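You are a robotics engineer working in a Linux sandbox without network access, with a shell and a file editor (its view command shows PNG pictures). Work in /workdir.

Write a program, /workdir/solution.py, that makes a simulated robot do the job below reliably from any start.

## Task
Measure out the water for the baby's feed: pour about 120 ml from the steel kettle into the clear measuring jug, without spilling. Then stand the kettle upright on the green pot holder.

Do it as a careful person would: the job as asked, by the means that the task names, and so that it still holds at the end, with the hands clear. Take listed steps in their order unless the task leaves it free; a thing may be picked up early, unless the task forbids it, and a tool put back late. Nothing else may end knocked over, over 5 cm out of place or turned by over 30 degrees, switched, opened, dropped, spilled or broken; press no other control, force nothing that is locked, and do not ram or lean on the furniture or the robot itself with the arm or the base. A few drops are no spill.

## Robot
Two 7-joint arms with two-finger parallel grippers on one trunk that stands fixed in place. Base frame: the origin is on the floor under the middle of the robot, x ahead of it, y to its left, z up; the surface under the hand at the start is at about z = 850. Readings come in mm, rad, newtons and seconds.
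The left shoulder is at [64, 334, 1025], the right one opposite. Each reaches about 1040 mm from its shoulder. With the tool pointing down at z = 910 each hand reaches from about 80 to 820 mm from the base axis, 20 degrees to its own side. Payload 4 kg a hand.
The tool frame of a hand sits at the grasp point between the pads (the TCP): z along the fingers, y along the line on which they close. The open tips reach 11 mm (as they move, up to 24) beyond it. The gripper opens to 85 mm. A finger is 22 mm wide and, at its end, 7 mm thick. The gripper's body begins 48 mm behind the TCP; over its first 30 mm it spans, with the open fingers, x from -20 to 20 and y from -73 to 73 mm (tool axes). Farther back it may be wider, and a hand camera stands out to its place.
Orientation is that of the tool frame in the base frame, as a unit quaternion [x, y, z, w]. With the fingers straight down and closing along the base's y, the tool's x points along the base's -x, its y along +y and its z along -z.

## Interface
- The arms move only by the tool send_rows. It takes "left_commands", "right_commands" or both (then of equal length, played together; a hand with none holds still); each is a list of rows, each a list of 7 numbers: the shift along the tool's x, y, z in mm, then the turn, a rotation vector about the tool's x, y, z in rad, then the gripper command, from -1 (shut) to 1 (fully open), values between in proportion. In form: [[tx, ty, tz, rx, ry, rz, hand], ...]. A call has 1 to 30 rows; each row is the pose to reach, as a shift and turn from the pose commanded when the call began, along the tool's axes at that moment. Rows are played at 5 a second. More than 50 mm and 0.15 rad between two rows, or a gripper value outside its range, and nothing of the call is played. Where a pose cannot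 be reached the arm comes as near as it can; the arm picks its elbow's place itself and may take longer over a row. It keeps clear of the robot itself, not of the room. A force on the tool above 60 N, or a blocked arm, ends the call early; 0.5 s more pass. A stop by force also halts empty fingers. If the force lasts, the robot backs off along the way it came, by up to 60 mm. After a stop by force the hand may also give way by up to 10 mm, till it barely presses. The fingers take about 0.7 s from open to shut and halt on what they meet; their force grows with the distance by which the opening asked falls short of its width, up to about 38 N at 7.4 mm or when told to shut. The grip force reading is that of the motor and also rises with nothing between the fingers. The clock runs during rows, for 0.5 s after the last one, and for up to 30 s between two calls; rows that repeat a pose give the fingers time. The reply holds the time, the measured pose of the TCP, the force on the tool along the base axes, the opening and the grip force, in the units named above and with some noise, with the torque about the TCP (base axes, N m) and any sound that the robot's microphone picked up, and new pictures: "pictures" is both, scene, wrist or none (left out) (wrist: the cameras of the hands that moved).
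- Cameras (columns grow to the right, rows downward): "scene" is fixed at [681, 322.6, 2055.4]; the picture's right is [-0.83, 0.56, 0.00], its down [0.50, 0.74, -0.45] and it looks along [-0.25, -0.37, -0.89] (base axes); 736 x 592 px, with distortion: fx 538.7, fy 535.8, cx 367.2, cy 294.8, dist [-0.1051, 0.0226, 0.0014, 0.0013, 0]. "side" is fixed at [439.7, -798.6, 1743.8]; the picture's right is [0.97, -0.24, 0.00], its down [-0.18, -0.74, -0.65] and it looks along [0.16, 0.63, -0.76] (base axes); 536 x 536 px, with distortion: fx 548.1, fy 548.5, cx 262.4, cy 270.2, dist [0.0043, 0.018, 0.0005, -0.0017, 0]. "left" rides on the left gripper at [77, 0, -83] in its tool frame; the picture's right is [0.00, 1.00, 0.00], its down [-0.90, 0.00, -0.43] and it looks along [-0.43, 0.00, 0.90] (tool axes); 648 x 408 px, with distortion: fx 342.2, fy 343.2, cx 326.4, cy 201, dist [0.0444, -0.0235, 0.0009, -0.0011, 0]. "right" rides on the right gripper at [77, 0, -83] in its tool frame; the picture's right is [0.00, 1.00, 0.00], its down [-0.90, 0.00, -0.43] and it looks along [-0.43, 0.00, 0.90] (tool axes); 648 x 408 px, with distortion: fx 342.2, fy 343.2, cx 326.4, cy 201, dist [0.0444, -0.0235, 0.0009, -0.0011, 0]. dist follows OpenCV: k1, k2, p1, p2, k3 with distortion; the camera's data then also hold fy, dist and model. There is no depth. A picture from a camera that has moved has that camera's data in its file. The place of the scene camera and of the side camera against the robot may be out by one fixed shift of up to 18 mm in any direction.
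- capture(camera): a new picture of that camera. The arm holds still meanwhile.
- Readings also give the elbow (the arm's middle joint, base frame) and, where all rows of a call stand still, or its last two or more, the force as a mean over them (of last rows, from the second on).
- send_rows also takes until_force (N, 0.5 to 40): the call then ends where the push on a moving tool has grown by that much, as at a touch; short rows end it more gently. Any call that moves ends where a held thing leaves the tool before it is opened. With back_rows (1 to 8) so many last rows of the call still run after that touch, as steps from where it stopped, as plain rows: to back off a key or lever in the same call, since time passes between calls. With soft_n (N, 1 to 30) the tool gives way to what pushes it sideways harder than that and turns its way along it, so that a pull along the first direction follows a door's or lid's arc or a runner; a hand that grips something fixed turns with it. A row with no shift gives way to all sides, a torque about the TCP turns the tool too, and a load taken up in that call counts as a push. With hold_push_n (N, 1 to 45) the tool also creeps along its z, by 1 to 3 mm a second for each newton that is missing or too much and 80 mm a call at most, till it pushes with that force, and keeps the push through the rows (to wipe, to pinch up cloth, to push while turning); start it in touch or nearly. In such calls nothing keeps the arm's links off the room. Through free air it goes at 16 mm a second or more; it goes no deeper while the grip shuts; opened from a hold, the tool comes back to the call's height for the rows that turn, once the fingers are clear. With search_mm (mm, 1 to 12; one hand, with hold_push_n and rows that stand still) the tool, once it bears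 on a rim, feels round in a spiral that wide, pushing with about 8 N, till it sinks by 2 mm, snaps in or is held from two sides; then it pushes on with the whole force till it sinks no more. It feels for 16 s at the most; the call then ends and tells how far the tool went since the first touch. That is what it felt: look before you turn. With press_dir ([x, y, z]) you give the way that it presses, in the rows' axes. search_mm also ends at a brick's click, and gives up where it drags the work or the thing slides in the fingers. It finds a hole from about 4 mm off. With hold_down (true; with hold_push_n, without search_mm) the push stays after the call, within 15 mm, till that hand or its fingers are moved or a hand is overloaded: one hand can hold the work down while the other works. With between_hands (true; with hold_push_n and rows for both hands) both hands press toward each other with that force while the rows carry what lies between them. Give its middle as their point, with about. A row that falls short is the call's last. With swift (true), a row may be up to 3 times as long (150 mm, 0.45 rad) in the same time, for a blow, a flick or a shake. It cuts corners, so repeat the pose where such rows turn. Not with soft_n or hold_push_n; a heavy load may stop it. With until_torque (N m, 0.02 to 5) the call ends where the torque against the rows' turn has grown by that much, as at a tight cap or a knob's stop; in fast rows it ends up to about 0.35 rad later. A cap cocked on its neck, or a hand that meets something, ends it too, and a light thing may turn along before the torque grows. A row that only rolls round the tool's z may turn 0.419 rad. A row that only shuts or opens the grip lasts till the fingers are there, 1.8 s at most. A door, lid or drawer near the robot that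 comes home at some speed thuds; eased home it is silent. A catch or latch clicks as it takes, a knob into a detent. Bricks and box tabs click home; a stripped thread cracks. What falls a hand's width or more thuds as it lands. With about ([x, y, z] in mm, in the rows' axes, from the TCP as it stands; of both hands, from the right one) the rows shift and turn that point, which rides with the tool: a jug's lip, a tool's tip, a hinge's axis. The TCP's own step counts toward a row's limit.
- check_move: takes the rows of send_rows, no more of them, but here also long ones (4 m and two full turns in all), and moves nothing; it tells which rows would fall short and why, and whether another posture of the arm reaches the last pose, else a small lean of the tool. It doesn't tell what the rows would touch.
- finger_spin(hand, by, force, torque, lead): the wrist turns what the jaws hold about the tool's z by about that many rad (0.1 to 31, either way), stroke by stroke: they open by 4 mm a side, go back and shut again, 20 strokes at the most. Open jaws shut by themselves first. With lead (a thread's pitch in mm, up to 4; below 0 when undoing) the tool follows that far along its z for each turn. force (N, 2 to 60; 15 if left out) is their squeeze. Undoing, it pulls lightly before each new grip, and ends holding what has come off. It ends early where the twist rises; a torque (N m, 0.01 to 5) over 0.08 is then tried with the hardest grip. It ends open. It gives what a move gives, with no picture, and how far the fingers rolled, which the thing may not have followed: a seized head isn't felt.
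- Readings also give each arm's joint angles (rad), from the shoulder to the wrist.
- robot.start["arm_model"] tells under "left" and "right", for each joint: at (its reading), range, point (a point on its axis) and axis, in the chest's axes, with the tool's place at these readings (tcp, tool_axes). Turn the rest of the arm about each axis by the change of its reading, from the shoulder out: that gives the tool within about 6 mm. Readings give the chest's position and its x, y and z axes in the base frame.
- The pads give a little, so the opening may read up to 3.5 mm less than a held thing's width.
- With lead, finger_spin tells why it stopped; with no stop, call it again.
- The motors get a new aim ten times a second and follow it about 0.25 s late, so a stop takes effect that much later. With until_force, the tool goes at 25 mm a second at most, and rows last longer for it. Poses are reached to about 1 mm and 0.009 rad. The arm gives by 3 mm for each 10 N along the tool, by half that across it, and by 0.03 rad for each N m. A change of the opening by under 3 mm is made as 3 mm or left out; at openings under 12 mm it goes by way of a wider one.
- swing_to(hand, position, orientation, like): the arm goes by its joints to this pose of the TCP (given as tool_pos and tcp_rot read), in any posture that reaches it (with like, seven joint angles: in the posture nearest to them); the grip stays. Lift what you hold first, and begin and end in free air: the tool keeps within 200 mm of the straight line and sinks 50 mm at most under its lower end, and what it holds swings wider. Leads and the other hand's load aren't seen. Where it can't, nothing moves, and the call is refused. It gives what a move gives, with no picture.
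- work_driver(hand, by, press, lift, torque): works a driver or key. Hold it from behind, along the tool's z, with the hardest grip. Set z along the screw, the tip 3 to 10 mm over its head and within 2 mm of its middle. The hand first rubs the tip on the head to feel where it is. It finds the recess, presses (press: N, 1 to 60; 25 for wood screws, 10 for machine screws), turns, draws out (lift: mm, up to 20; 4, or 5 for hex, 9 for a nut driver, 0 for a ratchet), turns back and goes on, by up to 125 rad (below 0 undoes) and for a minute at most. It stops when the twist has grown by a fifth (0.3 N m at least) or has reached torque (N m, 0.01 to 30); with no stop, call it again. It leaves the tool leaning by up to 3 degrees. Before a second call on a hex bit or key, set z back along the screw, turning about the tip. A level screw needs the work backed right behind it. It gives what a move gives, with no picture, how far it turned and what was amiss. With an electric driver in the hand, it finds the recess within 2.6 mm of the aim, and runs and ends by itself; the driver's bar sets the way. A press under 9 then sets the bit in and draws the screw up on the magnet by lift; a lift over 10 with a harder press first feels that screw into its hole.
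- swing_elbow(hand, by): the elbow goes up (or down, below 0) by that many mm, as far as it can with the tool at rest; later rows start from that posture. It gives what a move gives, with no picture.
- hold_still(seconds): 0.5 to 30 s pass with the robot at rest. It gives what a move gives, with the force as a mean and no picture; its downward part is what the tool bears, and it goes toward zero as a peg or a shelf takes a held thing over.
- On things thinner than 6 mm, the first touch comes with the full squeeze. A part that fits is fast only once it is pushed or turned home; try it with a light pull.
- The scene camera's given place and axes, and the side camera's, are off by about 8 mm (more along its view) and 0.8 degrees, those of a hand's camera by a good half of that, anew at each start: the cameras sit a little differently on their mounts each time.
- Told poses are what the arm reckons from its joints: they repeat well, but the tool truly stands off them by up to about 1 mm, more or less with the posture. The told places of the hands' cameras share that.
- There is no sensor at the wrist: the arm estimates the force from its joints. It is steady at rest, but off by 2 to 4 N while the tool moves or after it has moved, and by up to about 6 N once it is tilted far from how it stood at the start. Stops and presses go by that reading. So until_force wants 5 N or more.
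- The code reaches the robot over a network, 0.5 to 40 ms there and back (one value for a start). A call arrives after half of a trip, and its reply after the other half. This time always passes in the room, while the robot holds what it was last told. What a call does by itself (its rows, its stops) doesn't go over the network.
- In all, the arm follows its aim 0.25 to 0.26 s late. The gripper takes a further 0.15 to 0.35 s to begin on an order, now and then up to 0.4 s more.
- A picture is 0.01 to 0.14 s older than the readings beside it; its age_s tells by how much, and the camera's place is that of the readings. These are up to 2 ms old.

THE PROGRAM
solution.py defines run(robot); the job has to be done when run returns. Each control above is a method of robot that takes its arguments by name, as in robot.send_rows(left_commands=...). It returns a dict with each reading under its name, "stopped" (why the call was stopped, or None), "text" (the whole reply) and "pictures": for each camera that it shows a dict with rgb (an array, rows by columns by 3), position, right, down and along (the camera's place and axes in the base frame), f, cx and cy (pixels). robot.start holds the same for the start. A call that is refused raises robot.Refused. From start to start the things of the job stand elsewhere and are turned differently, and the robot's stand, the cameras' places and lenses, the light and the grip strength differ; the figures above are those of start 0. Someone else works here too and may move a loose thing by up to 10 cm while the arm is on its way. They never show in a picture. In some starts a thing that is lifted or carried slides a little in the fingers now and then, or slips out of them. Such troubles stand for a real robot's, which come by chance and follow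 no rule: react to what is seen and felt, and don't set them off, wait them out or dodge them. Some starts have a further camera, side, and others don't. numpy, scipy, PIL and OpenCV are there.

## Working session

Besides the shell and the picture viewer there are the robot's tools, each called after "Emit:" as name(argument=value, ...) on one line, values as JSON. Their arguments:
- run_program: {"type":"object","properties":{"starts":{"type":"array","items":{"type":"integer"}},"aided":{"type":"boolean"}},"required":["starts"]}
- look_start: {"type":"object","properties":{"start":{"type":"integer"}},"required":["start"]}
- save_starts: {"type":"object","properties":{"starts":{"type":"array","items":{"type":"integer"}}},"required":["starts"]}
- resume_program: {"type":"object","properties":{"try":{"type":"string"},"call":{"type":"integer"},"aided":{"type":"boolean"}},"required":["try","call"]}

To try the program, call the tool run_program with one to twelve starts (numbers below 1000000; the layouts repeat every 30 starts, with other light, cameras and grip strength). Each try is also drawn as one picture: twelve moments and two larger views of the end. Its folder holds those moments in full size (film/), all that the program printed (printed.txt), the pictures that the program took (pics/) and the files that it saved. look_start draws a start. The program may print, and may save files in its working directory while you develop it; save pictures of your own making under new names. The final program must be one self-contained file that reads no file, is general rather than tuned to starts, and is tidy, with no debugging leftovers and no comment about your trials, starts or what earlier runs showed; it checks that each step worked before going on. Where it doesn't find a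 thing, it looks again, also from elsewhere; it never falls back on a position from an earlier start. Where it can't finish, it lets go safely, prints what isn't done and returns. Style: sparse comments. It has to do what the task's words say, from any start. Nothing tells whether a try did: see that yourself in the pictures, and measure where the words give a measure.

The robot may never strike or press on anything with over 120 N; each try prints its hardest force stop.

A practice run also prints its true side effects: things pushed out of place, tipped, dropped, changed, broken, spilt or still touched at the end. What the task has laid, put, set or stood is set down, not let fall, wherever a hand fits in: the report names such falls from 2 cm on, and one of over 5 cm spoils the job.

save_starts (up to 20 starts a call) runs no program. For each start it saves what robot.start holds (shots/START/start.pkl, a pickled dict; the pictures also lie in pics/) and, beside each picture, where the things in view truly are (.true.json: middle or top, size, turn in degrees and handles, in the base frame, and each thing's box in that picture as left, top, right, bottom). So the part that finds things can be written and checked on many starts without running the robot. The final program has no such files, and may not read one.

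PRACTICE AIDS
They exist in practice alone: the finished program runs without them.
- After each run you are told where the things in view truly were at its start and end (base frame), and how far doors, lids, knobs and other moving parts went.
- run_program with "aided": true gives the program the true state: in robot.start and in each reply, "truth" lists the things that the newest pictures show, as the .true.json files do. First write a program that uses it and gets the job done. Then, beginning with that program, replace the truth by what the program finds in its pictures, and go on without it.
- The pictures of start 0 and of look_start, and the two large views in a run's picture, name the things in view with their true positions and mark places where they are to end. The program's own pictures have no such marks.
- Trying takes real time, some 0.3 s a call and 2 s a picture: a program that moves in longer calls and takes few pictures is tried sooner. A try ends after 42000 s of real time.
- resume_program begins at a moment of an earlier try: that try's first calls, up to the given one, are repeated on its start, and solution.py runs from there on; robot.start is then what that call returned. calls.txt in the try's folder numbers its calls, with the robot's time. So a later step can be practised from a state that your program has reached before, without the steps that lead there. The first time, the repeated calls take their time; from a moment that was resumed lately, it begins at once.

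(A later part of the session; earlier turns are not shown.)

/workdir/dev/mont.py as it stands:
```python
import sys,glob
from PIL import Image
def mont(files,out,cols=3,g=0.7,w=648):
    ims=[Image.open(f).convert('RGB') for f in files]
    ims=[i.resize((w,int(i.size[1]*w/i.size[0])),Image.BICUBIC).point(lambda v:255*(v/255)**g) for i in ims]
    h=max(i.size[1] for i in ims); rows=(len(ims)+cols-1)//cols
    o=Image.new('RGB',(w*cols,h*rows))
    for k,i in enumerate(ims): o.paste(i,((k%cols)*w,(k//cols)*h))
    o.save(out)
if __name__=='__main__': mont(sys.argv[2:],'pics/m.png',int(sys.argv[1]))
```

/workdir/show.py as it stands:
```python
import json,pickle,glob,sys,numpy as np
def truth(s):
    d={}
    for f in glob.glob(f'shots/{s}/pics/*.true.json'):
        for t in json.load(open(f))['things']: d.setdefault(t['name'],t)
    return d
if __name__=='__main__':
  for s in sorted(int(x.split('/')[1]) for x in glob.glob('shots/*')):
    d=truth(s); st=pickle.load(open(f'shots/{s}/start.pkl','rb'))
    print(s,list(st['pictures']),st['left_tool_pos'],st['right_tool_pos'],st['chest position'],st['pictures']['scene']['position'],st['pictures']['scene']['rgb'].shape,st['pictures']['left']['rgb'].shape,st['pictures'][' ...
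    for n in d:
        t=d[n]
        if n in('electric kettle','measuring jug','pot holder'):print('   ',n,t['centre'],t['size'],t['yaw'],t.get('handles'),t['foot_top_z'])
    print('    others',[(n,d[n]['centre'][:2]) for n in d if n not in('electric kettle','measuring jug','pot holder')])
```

```bash
cd /workdir; python - <<'E'
import sys; sys.path.insert(0,'dev')
from mont import mont
mont([f'shots/{s}/pics/000_scene.png' for s in (0,7,10,15,17,22)],'pics/m.png',3,1.0,660)
E
ls shots/0/pics; python - <<'E'
import json
print(json.load(open('/workdir/shots/0/pics/000_scene.true.json')))
E
```

```text
000_left.json
000_left.png
000_left.true.json
000_right.json
000_right.png
000_right.true.json
000_scene.json
000_scene.png
000_scene.true.json
000_side.json
000_side.png
000_side.true.json
{'time_s': 0.0, 'things': [{'name': 'electric kettle', 'centre': [749.0, -326.0, 946.0], 'size': [220.0, 164.0, 193.0], 'yaw': -14.0, 'tilt': 0, 'foot_top_z': [850.0, 1043.0], 'handles': [[843.0, -350.0, 955.0]], 'box': [136, 280, 247, 367]}, {'name': 'measuring jug', 'centre': [285.0, -293.0, 922.0], 'size': [173.0, 120.0, 145.0], 'yaw': -98.0, 'tilt': 0, 'foot_top_z': [850.0, 995.0], 'handles': [[274.0, -373.0, 930.0]], 'box': [343, 204, 394, 278]}, {'name': 'pot holder', 'centre': [385.0, 315.0, 856.0], 'size': [182.0, 201.0, 12.0], 'yaw': -155.0, 'tilt': 0, 'foot_top_z': [850.0, 862.0], 'box': [437, 425, 543, 538]}, {'name': 'milk powder jar', 'centre': [515.0, 102.0, 897.0], 'size': [91.0, 91.0, 94.0], 'yaw': -90.0, 'tilt': 0, 'foot_top_z': [850.0, 944.0], 'box': [359, 403, 402, 450]}, {'name': 'baby bottle', 'centre': [500.0, -77.0, 896.0], 'size': [53.0, 53.0, 92.0], 'yaw': -115.0, 'tilt': 0, 'foot_top_z': [850.0, 942.0], 'box': [329, 343, 353, 375]}, {'name': 'measuring scoop',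 'centre': [536.0, 99.0, 891.0], 'size': [79.0, 26.0, 18.0], 'yaw': 179.0, 'tilt': 62, 'foot_top_z': [851.0, 930.0], 'handles': [[540.0, 99.0, 916.0]], 'box': [365, 426, 374, 431]}, {'name': 'jar lid', 'centre': [481.0, 11.0, 857.0], 'size': [82.0, 82.0, 14.0], 'yaw': -90.0, 'tilt': 180, 'foot_top_z': [850.0, 863.0], 'box': [352, 372, 388, 407]}, {'name': 'kettle lid', 'centre': [723.0, -319.0, 1035.0], 'moves': 'turns', 'axis': [0.25, 0.97, 0.0], 'pivot': [759.0, -328.0, 1036.0], 'now': -0.0, 'shut_open': [0.0, 80.0], 'box': [170, 282, 214, 322]}, {'name': 'baby bottle hood', 'centre': [571.0, -122.0, 884.0], 'size': [52.0, 50.0, 50.0], 'yaw': -70.0, 'tilt': 0, 'foot_top_z': [859.0, 909.0], 'box': [296, 351, 317, 374]}, {'name': 'teal teat ring', 'centre': [571.0, -122.0, 877.0], 'size': [46.0, 46.0, 54.0], 'yaw': -70.0, 'tilt': 0, 'foot_top_z': [850.0, 904.0], 'box': [297, 355, 316, 375]}]}
```

View /workdir/pics/m.png

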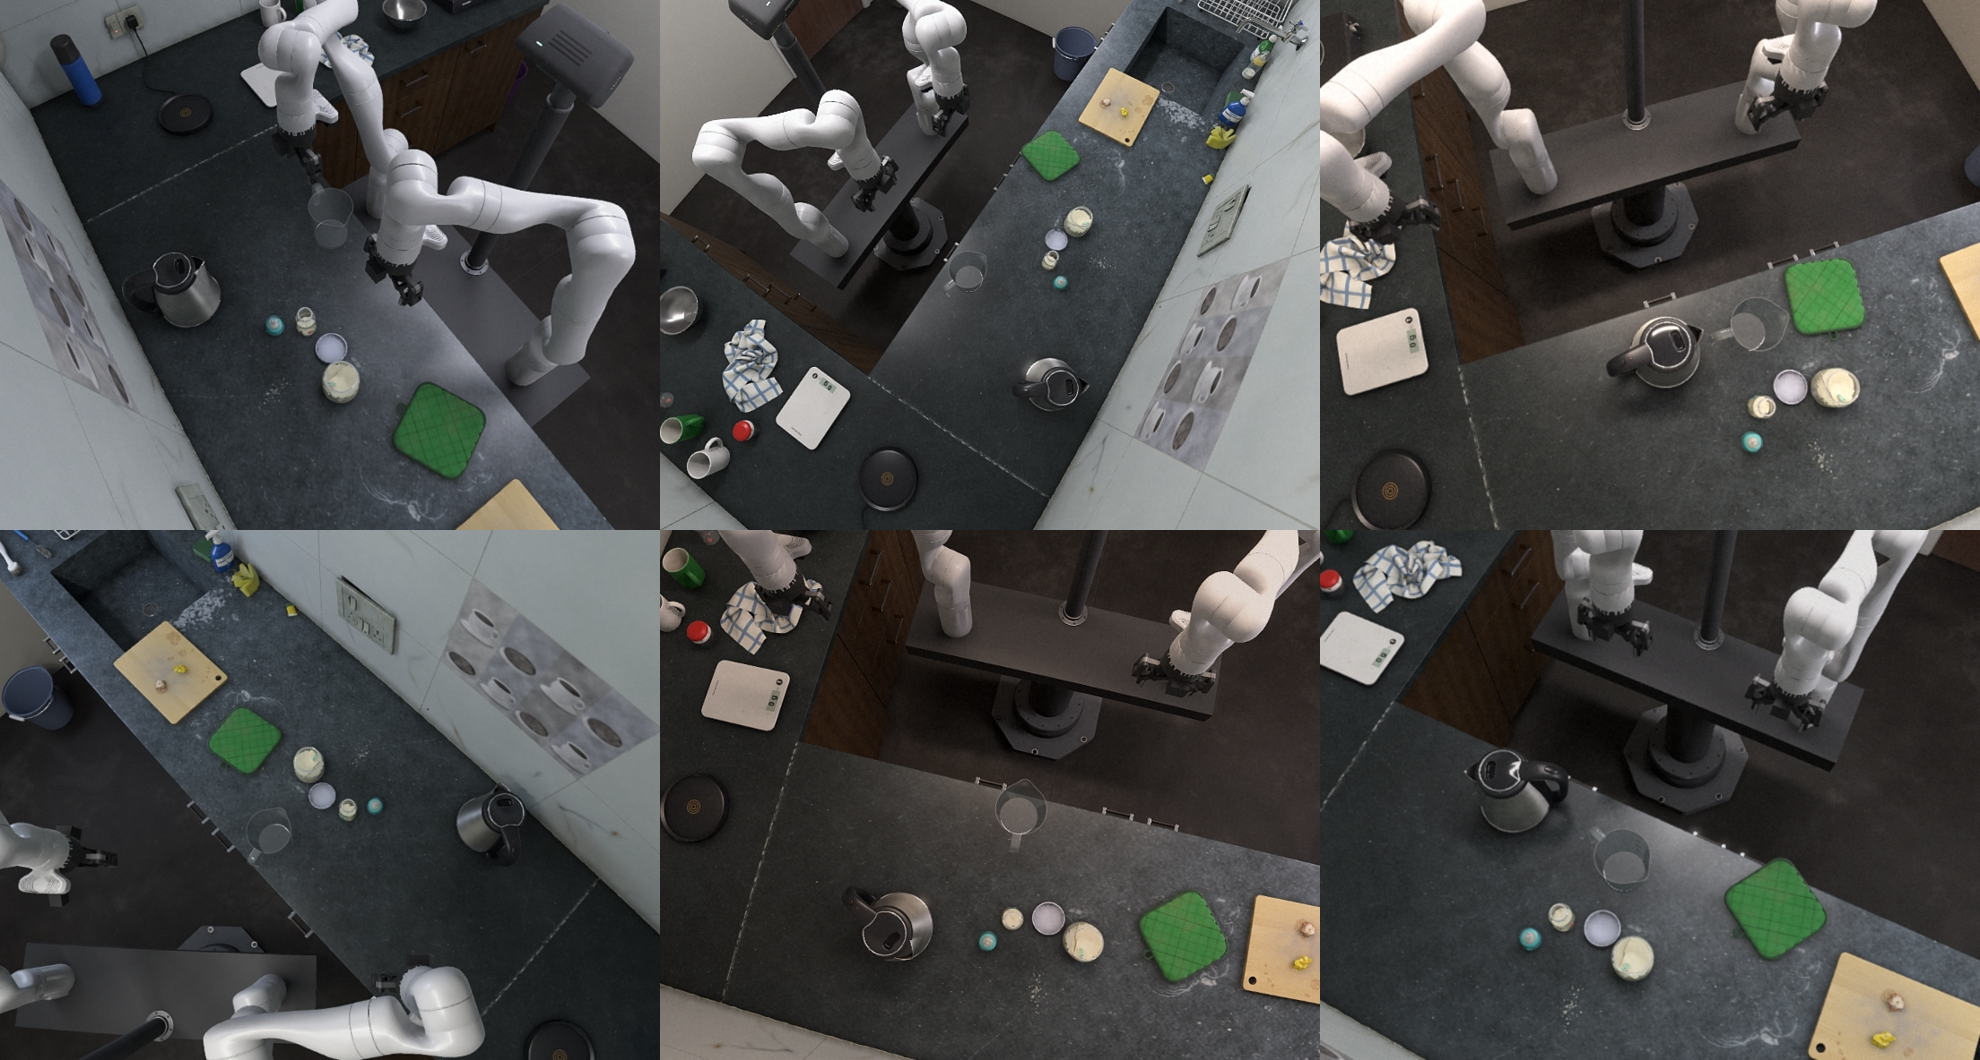

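```bash
mkdir -p /workdir/src; cd /workdir; cat > src/a_geom.py <<'E'
"""Pour 120 ml from the kettle into the measuring jug, then stand the kettle on the pot holder.

Lengths are in mm and angles in rad. A pose is a pair (position, rotation matrix) in the base frame.
"""
from itertools import product

import cv2
import numpy as np
from scipy import ndimage
from scipy.optimize import minimize
from scipy.spatial import ConvexHull, cKDTree
from scipy.spatial.transform import Rotation

TARGET_ML = 120
COUNTER = 850.0
DEG = np.pi / 180
X, Y, Z = np.eye(3)
OTHER = {"left": "right", "right": "left"}


class Trouble(Exception):
    """A step could not be done or did not work."""


# ---------------------------------------------------------------- geometry

def unit(v):
    return v / (np.linalg.norm(v, axis=-1, keepdims=True) + 1e-12)


def wrap(a):
    return (a + np.pi) % (2 * np.pi) - np.pi


def rot_z(a):
    c, s, o = np.cos(a), np.sin(a), np.zeros(np.shape(a))
    return np.stack([c, -s, o, s, c, o, o, o, o + 1], -1).reshape(*np.shape(a), 3, 3)


def rot_y(a):
    c, s, o = np.cos(a), np.sin(a), np.zeros(np.shape(a))
    return np.stack([c, o, s, o, o + 1, o, -s, o, c], -1).reshape(*np.shape(a), 3, 3)


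def heading(a):
    return rot_z(a)[..., 0]


def bearing(v):
    return np.arctan2(v[..., 1], v[..., 0])


def placed(pose, points):
    """Points (m, 3) of a frame, for one pose or an array of poses."""
    return pose[0][..., None, :] + points @ np.swapaxes(pose[1], -1, -2)


def compose(a, b):
    return a[0] + (a[1] @ b[0][..., None])[..., 0], a[1] @ b[1]


def inverse(pose):
    back = np.swapaxes(pose[1], -1, -2)
    return -(back @ pose[0][..., None])[..., 0], back


def shifted(pose, by):
    return pose[0] + by, pose[1]


def standing(place, height=0.0):
    """The pose of an upright thing at place = (x, y, yaw)."""
    place = np.asarray(place, float)
    return place * [1, 1, 0] + (COUNTER + height) * Z, rot_z(place[..., 2])


def path_through(poses, step=25.0, turn=0.07):
    """Evenly spaced poses along straight legs, without the first."""
    points, frames = [], []
    for (p0, r0), (p1, r1) in zip(poses, poses[1:]):
        spin = Rotation.from_matrix(r0.T @ r1).as_rotvec()
        n = int(max(np.linalg.norm(p1 - p0) / step, np.linalg.norm(spin) / turn)) + 1
        t = np.arange(1, n + 1)[:, None] / n
        points.append(p0 + t * (p1 - p0))
        frames.append(r0 @ Rotation.from_rotvec(t * spin).as_matrix())
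    return np.concatenate(points), np.concatenate(frames)


# ---------------------------------------------------------------- the arms

UPPER_ARM, FOREARM, HAND = 420.8, 314.3, 309.5
SHOULDER = {"left": np.array([60, 330, 1024.8]), "right": np.array([60, -330, 1024.8])}
JOINT_SIGN = {"left": np.array([-1, 1, 1, 1, 1, 1, 1]), "right": np.array([1, 1, -1, 1, -1, 1, -1])}
JOINT_MAX = np.array([3.054, 2.199, 3.054, 2.53, 3.054, 2.042, 3.054])
JOINT_MIN = np.where(np.arange(7) == 3, 0.035, -JOINT_MAX)
HAND_BALLS = np.array([[0, -36, 2, 16], [0, 36, 2, 16], [0, -48, -48, 22], [0, 48, -48, 22], [0, 0, -70, 34],
                       [0, 0, -115, 42], [0, 0, -165, 46], [0, 0, -215, 47], [0, 0, -262, 48],
                       [74, 0, -88, 30], [55, -25, -165, 28], [55, 25, -165, 28]], float)
ARM_RADII = np.r_[HAND_BALLS[:, 3], [50] * 5, [55] * 5]
CAMERA_MOUNT = (np.array([77, 0, -83.0]), np.array([[0, 1, 0], [-0.903, 0, -0.43], [-0.43, 0, 0.903]]).T)


def forward(hand, q):
    """The tool's pose, and a point on and the direction of each joint's axis."""
    a = q * JOINT_SIGN[hand]
    point = np.broadcast_to(SHOULDER[hand], a.shape[:-1] + (3,))
    frame, points, axes = np.eye(3), [], []
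    for i, link in enumerate((0, UPPER_ARM, 0, FOREARM, 0, HAND, 0)):
        frame = frame @ (rot_y if i % 2 else rot_z)(a[..., i])
        points.append(point)
        axes.append(frame[..., 2 - i % 2] * JOINT_SIGN[hand][i])
        point = point + link * frame[..., 2]
    return (point, frame * [-1, -1, 1]), np.stack(points, -2), np.stack(axes, -2)


def postures(hand, pose, swivels=(-20, 0, 20, 40)):
    """Joint angles (n, k, 7) for n poses: each swivel of the elbow, both ways of shoulder and wrist."""
    swivel, shoulder, wrist = np.array(list(product(np.array(swivels) * DEG, (1, -1), (1, -1)))).T
    reach = (pose[0] - HAND * pose[1][..., 2] - SHOULDER[hand])[:, None]
    line = unit(reach)
    length = np.clip(np.linalg.norm(reach, axis=-1, keepdims=True), 150, UPPER_ARM + FOREARM - 0.01)
    along = (UPPER_ARM ** 2 - FOREARM ** 2 + length ** 2) / (2 * length)
    up = unit(Z - line * line[..., 2:])
    out = np.cross(up, line) * np.sign(SHOULDER[hand][1])
    across = np.cos(swivel)[:, None] * up + np.sin(swivel)[:, None] * out
    elbow = along * line + np.sqrt(UPPER_ARM ** 2 - along ** 2) * across
    a1 = bearing(elbow * shoulder[:, None])
    a2 = shoulder * np.arccos(np.clip(elbow[..., 2] / UPPER_ARM, -1, 1))
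    frame = rot_z(a1) @ rot_y(a2)
    fore = (unit(line * length - elbow)[..., None, :] @ frame)[..., 0, :]
    a3, a4 = bearing(fore), np.arccos(np.clip(fore[..., 2], -1, 1))
    rest = np.swapaxes(frame @ rot_z(a3) @ rot_y(a4), -1, -2) @ (pose[1] * [-1, -1, 1])[:, None]
    a5 = bearing(rest[..., 2] * wrist[:, None])
    a6 = wrist * np.arccos(np.clip(rest[..., 2, 2], -1, 1))
    a7 = np.arctan2(wrist * rest[..., 2, 1], -wrist * rest[..., 2, 0])
    return np.stack([a1, a2, a3, a4, a5, a6, a7], -1) * JOINT_SIGN[hand]


def slack(q):
    """Distance to the nearest joint limit; the stretched elbow counts a little earlier."""
    return np.minimum(q - JOINT_MIN - 0.1 * (np.arange(7) == 3), JOINT_MAX - q).min(-1)


def predict(hand, q, paths):
    """The joints (n, t, 7) that rows along these paths lead to, and how far they fall short."""
    steps = max(len(p) for p, _ in paths)
    points, frames = (np.array([path[i][np.minimum(np.arange(steps), len(path[i]) - 1)] for path in paths])
                      for i in (0, 1))
    q = np.broadcast_to(q, (len(paths), 7))
    trail, miss = [], np.zeros(len(paths))
    for t in range(steps):
        for _ in range(3):
            (tcp, frame), origins, axes = forward(hand, q)
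            spin = np.cross(frame, frames[:, t], axis=1).sum(-1) / 2
            error = np.concatenate([(points[:, t] - tcp) / 500, spin], -1)
            jac = np.concatenate([np.cross(axes, tcp[:, None] - origins) / 500, axes], -1)
            gram = np.swapaxes(jac, 1, 2) @ jac + 2e-4 * np.eye(6)
            q = q + np.clip((jac @ np.linalg.solve(gram, error[..., None]))[..., 0], -0.25, 0.25)
        miss = np.maximum(miss, 500 * np.linalg.norm(error, axis=1))
        trail.append(q)
    return np.stack(trail, 1), miss


def arm_balls(hand, q):
    pose, joints, _ = forward(hand, q)
    shoulder, elbow, wrist = (joints[..., i:i + 1, :] for i in (0, 3, 5))
    t = np.arange(5)[:, None] / 5
    return np.concatenate([placed(pose, HAND_BALLS[:, :3]), wrist + t * (elbow - wrist),
                           elbow + t * (shoulder - elbow)], -2)
E
cat > /tmp/v.py <<'E'
import sys,pickle,time
exec(open('/workdir/src/a_geom.py').read())
for s in range(6):
    st=pickle.load(open(f'/workdir/shots/{s}/start.pkl','rb'))
    for h in OTHER:
        q=np.array(st[h+'_joint angles']); (p,R),pts,ax=forward(h,q)
        Q=postures(h,(p[None],R[None]))[0]
        print(h,q,(p-st[h+'_tool_pos']).round(1),Rotation.from_matrix(R.T@Rotation.from_quat(st[h+'_tcp_rot']).as_matrix()).magnitude().round(3),np.abs(forward(h,Q)[0][0]-p).max().round(3))
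L=pickle.load(open('/workdir/runs/013_start1/log.pkl','rb'))
L=[r for t,r in L if 'right_joint angles' in r]
ps=[(np.array(r['right_tool_pos']),Rotation.from_quat(r['right_tcp_rot']).as_matrix()) for r in L]
t=time.time();Q,m=predict('right',np.array(L[0]['right_joint angles']),[path_through(ps[:45])]*100); print(time.time()-t,Q.shape,Q[0,-1],L[44]['right_joint angles'],m[0])
E
python /tmp/v.py
```

```text
Traceback (most recent call last):
  File "/tmp/v.py", line 8, in <module>
    print(h,q,(p-st[h+'_tool_pos']).round(1),Rotation.from_matrix(R.T@Rotation.from_quat(st[h+'_tcp_rot']).as_matrix()).magnitude().round(3),np.abs(forward(h,Q)[0][0]-p).max().round(3))
                                             ^^^^^^^^^^^^^^^^^^^^^^^^^^^^^^^^^^^^^^^^^^^^^^^^^^^^^^^^^^^^^^^^^^^^^^^^^^^^^^^^^^^^^^^^^^^^
AttributeError: 'float' object has no attribute 'round'
```

```bash
cd /workdir; python - <<'E'
import sys; sys.path.insert(0,'dev')
from mont import mont
mont([f'shots/{s}/pics/000_{c}.png' for s,c in ((0,'left'),(8,'right'),(15,'right'),(17,'left'),(22,'right'),(7,'left'))],'pics/m.png',3,.7,648)
E
```

```text
(no output)
```

View /workdir/pics/m.png

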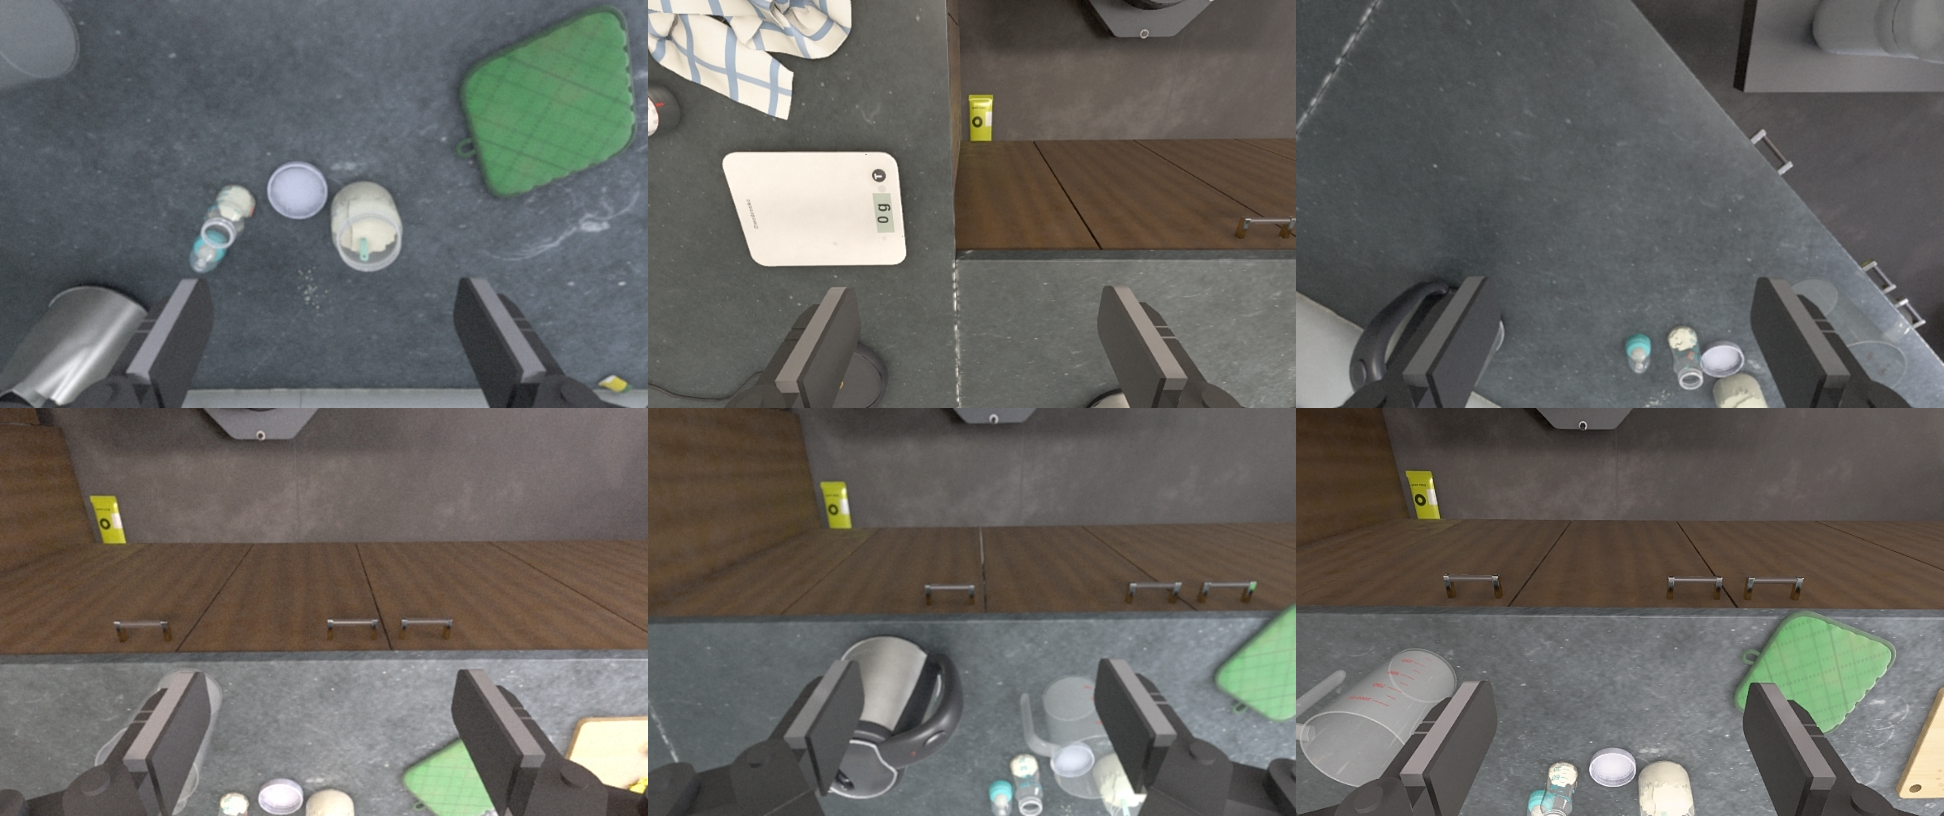

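```bash
cd /workdir; sed -i 's/\.magnitude()\.round(3)/.magnitude()/' /tmp/v.py; python /tmp/v.py; python - <<'E'
import pickle
st=pickle.load(open('/workdir/shots/0/start.pkl','rb')); print(st.keys()); print(st['text'][:1500])
E
```

```text
left [ 0.787  0.269  0.108  1.028 -0.031  1.847  2.449] [-0.2  2.4  0.1] 0.0024328607707703414 0.0
right [ 2.007 -0.449  1.166  1.381  0.436  1.915  2.417] [ -1.4 -12.8  -5.2] 0.002154357029189315 0.0
left [ 0.688 -0.016  0.192  1.361  0.003  1.796  2.649] [-1.9  2.1  0.1] 0.0008268048568837208 0.0
right [-0.368  0.101  0.435  1.244 -0.045  1.803 -2.353] [-4.9  1.7  0.7] 0.001328893522807288 0.0
left [ 1.216 -0.112  0.67   1.428  0.073  1.801  2.608] [-4.1  7.4 -0.9] 0.0018200225899786605 0.0
right [-0.115  0.105  0.628  1.251 -0.065  1.805 -2.414] [-7.2  2.5  1.1] 0.0016396619995288706 0.0
left [ 0.724 -0.017  0.232  1.363  0.003  1.794  2.649] [-1.5  2.4 -0.2] 0.0019406281061178368 0.0
right [-0.305  0.101  0.508  1.248 -0.051  1.805 -2.342] [-6.1  2.5  0.9] 0.0008120350280691747 0.0
left [ 5.380e-01  6.500e-02 -1.700e-02  1.278e+00  2.000e-03  1.796e+00
  2.588e+00] [ 0.8  1.2 -0.1] 0.0018480926903200793 0.0
right [-0.161  0.103  0.606  1.251 -0.061  1.805 -2.395] [-7.4  1.8  1. ] 0.0019203539002561848 0.0
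left [5.990e-01 5.000e-03 9.600e-02 1.340e+00 2.000e-03 1.796e+00 2.639e+00] [0.  2.2 0.1] 0.0017186032609182314 0.0
right [-0.365  0.099  0.435  1.246 -0.044  1.805 -2.354] [-5.4  2.   0.8] 0.0012909947563484064 0.0
dict_keys(['stopped', 'text', 'clock', 'left_tool_pos', 'left_tcp_rot', 'left_wrist_force', 'left_moment', 'left_finger_gap', 'left_grip_force', 'left_joint angles', 'left_elbow', 'right_tool_pos', 'right_tcp_rot', 'right_wrist_force', 'right_moment', 'right_finger_gap', 'right_grip_force', 'right_joint angles', 'right_elbow', 'chest position', 'chest axes', 'pictures', 'arm_model'])
clock: 0.0
left_tool_pos: [371.8, 55.6, 1206.3]
left_tcp_rot: [-0.001, 1.0, -0.001, 0.0]
left_wrist_force: [0.0, 0.0, 0.0]
left_moment: [0.0, 0.0, 0.0]
left_finger_gap: 85.2
left_grip_force: 0.0
left_joint angles: [0.787, 0.269, 0.108, 1.028, -0.031, 1.847, 2.449]
left_elbow: [142.9, 254.1, 1430.0]
right_tool_pos: [360.1, -286.5, 1205.8]
right_tcp_rot: [0.001, 1.0, 0.0, 0.0]
right_wrist_force: [0.0, 0.0, 0.0]
right_moment: [0.0, 0.0, 0.0]
right_finger_gap: 85.2
right_grip_force: 0.0
right_joint angles: [2.007, -0.449, 1.166, 1.381, 0.436, 1.915, 2.417]
right_elbow: [142.9, -485.9, 1407.0]
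chest position: [-0.1, 0.1, 1024.8]
chest axes: [[1.0, 0.0, 0.0], [0.0, 1.0, 0.0], [0.0, 0.0, 1.0]]Traceback (most recent call last):
  File "/tmp/v.py", line 12, in <module>
    t=time.time();Q,m=predict('right',np.array(L[0]['right_joint angles']),[path_through(ps[:45])]*100); print(time.time()-t,Q.shape,Q[0,-1],L[44]['right_joint angles'],m[0])
                                                                                                                                             ~^^^^
IndexError: list index out of range
```

```bash
cd /workdir; cat > /tmp/v.py <<'E'
import sys,pickle,time,glob
exec(open('/workdir/src/a_geom.py').read())
np.set_printoptions(precision=2,suppress=True,linewidth=150)
R_=[pickle.load(open(f,'rb')) for f in glob.glob('/workdir/shots/*/start.pkl')]
for f in glob.glob('/workdir/runs/*/log.pkl'): R_+=[r for t,r in pickle.load(open(f,'rb'))]
for h in OTHER:
    A=[];b=[]
    for r in R_:
        if h+'_joint angles' not in r: continue
        q=np.array(r[h+'_joint angles']); (p,R),pts,ax=forward(h,q)
        A.append(np.c_[np.eye(3),ax[1],ax[3],ax[5],unit(pts[3]-pts[0]),unit(pts[5]-pts[3]),R[:,2]]); b.append(r[h+'_tool_pos']-p)
    A=np.concatenate(A);b=np.concatenate(b); x=np.linalg.lstsq(A,b,rcond=None)[0]; print(h,len(b)//3,x,np.abs(A@x-b).max(),np.abs(b).max())
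print(R_[0]['arm_model']['right'])
E
python /tmp/v.py
```

```text
left 396 [ -0.79   0.48   0.12  12.24 -12.57  -0.72   0.94   0.93   1.21] 1.1561302575186168 12.914707227223573
right 396 [ -0.09  -0.06  -0.1  -11.68  12.69   0.4    0.1    0.14   0.08] 1.7855364920680556 17.954389655690022
{'at': [-0.30456, 0.10158, 0.50841, 1.24861, -0.05079, 1.80432, -2.34241], 'range': [[-3.05433, 3.05433], [-2.19911, 2.19911], [-3.05433, 3.05433], [0.03491, 2.53073], [-3.05433, 3.05433], [-2.04204, 2.04204], [-3.05433, 3.05433]], 'point': [[60.0, -330.0, -128.4], [58.4, -335.1, 0.0], [76.8, -347.6, 209.3], [101.8, -349.6, 418.3], [247.8, -490.6, 466.1], [319.8, -564.3, 490.6], [319.9, -564.1, 323.1]], 'axis': [[0.0, 0.0, 1.0], [0.2999, 0.954, 0.0], [-0.0967, 0.0304, -0.9948], [0.7239, 0.6881, -0.0494], [-0.6786, 0.6973, -0.231], [0.7166, 0.6974, 0.0001], [0.0002, -0.0003, 1.0]], 'slides': [False, False, False, False, False, False, False], 'tcp': [319.9, -564.1, 181.1], 'tool_axes': [[-1.0, -0.0002, 0.0002], [-0.0002, 1.0, 0.0003], [-0.0002, 0.0003, -1.0]]}
```

```bash
cd /workdir; python - <<'E'
import re
s=open('src/a_geom.py').read()
s=s.replace("""    for i, link in enumerate((0, UPPER_ARM, 0, FOREARM, 0, HAND, 0)):
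""","""    for i, (link, aside) in enumerate(zip((0, UPPER_ARM, 0, FOREARM, 0, HAND, 0), (0, 11.8, 0, -12.8, 0, 0, 0))):
""").replace("point = point + link * frame[..., 2]","point = point + link * frame[..., 2] + aside * np.sign(SHOULDER[hand][1]) * frame[..., 1]")
open('src/a_geom.py','w').write(s)
E
cat > src/b_view.py <<'E'


# ---------------------------------------------------------------- pictures

class View:
    """A picture, the pose of its camera, and the filtered images that the searches use."""

    def __init__(self, picture, correction=(0, 0, 0)):
        self.rgb = np.asarray(picture["rgb"])
        self.axes = np.column_stack([picture[k] for k in ("right", "down", "along")]).astype(float)
        self.eye = np.asarray(picture["position"], float) + self.axes @ correction
        self.focal = np.array([picture["f"], picture.get("fy", picture["f"])], float)
        self.centre = np.array([picture["cx"], picture["cy"]], float)
        self.dist = np.asarray(picture.get("dist", np.zeros(5)), float)
        self.light = np.log(self.rgb.mean(2, dtype=np.float32) + 12)

    def project(self, points):
        c = (points - self.eye) @ self.axes
        n = c[..., :2] / np.maximum(c[..., 2:], 1)
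        r2 = (n * n).sum(-1, keepdims=True)
        k1, k2, p1, p2, k3 = self.dist
        p = np.array([p2, p1])
        bent = n * (1 + r2 * (k1 + r2 * (k2 + r2 * k3)) + 2 * (n @ p)[..., None]) + r2 * p
        return np.where(r2 < 2.2, bent * self.focal + self.centre, -1000)

    def covers(self, pixels, margin=2):
        return ((pixels >= margin) & (pixels < np.array(self.light.shape[::-1]) - 1 - margin)).all(-1)

    def sample(self, image, pixels):
        flat = pixels.reshape(-1, 2).astype(np.float32)
        grid = np.pad(flat, ((0, -len(flat) % 512), (0, 0))).reshape(-1, 512, 2)
        values = cv2.remap(image, grid, None, cv2.INTER_LINEAR, borderMode=cv2.BORDER_REPLICATE)
        return values.reshape(-1, *image.shape[2:])[:len(flat)].reshape(pixels.shape[:-1] + image.shape[2:])


def plane(xs, ys, height=0.0):
    return np.stack(np.broadcast_arrays(xs[:, None], ys[None, :], COUNTER + height), -1)
E
cat > dev/lib.py <<'E'
import sys,pickle,time,glob,json
sys.path.insert(0,'/workdir')
for f in sorted(glob.glob('/workdir/src/[a-y]_*.py')): exec(compile(open(f).read(),f,'exec'))
from show import truth
np.set_printoptions(precision=2,suppress=True,linewidth=170)
def start(s): return pickle.load(open(f'/workdir/shots/{s}/start.pkl','rb'))
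def places(T):
    k,j,p=T.get('electric kettle'),T.get('measuring jug'),T.get('pot holder'); out=[]
    for t,d in((k,27.5),(j,14.5),(p,0)):
        if t is None: out.append(None); continue
        a=t['yaw']*DEG; out.append(np.r_[np.array(t['centre'][:2])-d*heading(a)[:2],a])
    return out
def gam(im,g=.7): return (255*(np.clip(im,0,255)/255.)**g).astype(np.uint8)
def savepng(n,im): cv2.imwrite(n,np.ascontiguousarray(im[...,::-1]))
def tile(ims,cols,out='/workdir/pics/m.png'):
    ims=[np.dstack([i]*3) if i.ndim==2 else i for i in ims]
    h=max(i.shape[0] for i in ims); w=max(i.shape[1] for i in ims); o=np.zeros((h*((len(ims)+cols-1)//cols),w*cols,3),np.uint8)
    for k,i in enumerate(ims): o[k//cols*h:k//cols*h+i.shape[0],k%cols*w:k%cols*w+i.shape[1]]=i
    savepng(out,o)
def label(im,t): 
    im=np.ascontiguousarray(im); cv2.putText(im,str(t),(3,14),0,.5,(255,255,0),1); return im
E
cat > /tmp/v.py <<'E'
exec(open('/workdir/dev/lib.py').read())
xs,ys=np.arange(0,1400,5.),np.arange(-1300,900,5.)
ims=[]
for s in range(0,30,2):
    s+=s>13
    v=View(start(s)['pictures']['scene']); k,j,p=places(truth(s))
    P=plane(xs,ys); uv=v.project(P); im=v.sample(v.rgb,uv); ok=v.covers(uv)
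    med=np.log(cv2.medianBlur(im,5).astype(np.float32)+12)
    edge=(cv2.dilate(med,np.ones((3,3)))-cv2.erode(med,np.ones((3,3)))).max(2)
    smooth=ndimage.binary_opening((edge<.16)&ok,iterations=2)
    lab,n=ndimage.label(smooth)
    near=sum((np.abs(np.linalg.norm(P[...,:2]-t[:2],axis=-1)-170)<30) for t in (k,j,p))>0
    cnt=np.bincount(lab[near],minlength=n+1); cnt[0]=0
    free=lab==cnt.argmax()
    o=gam(im*ok[...,None]); o[free,2]=200
    ims.append(label(o[::-1,::-1],s))
tile(ims,4)
E
python /tmp/v.py
```

```text
(no output)
```

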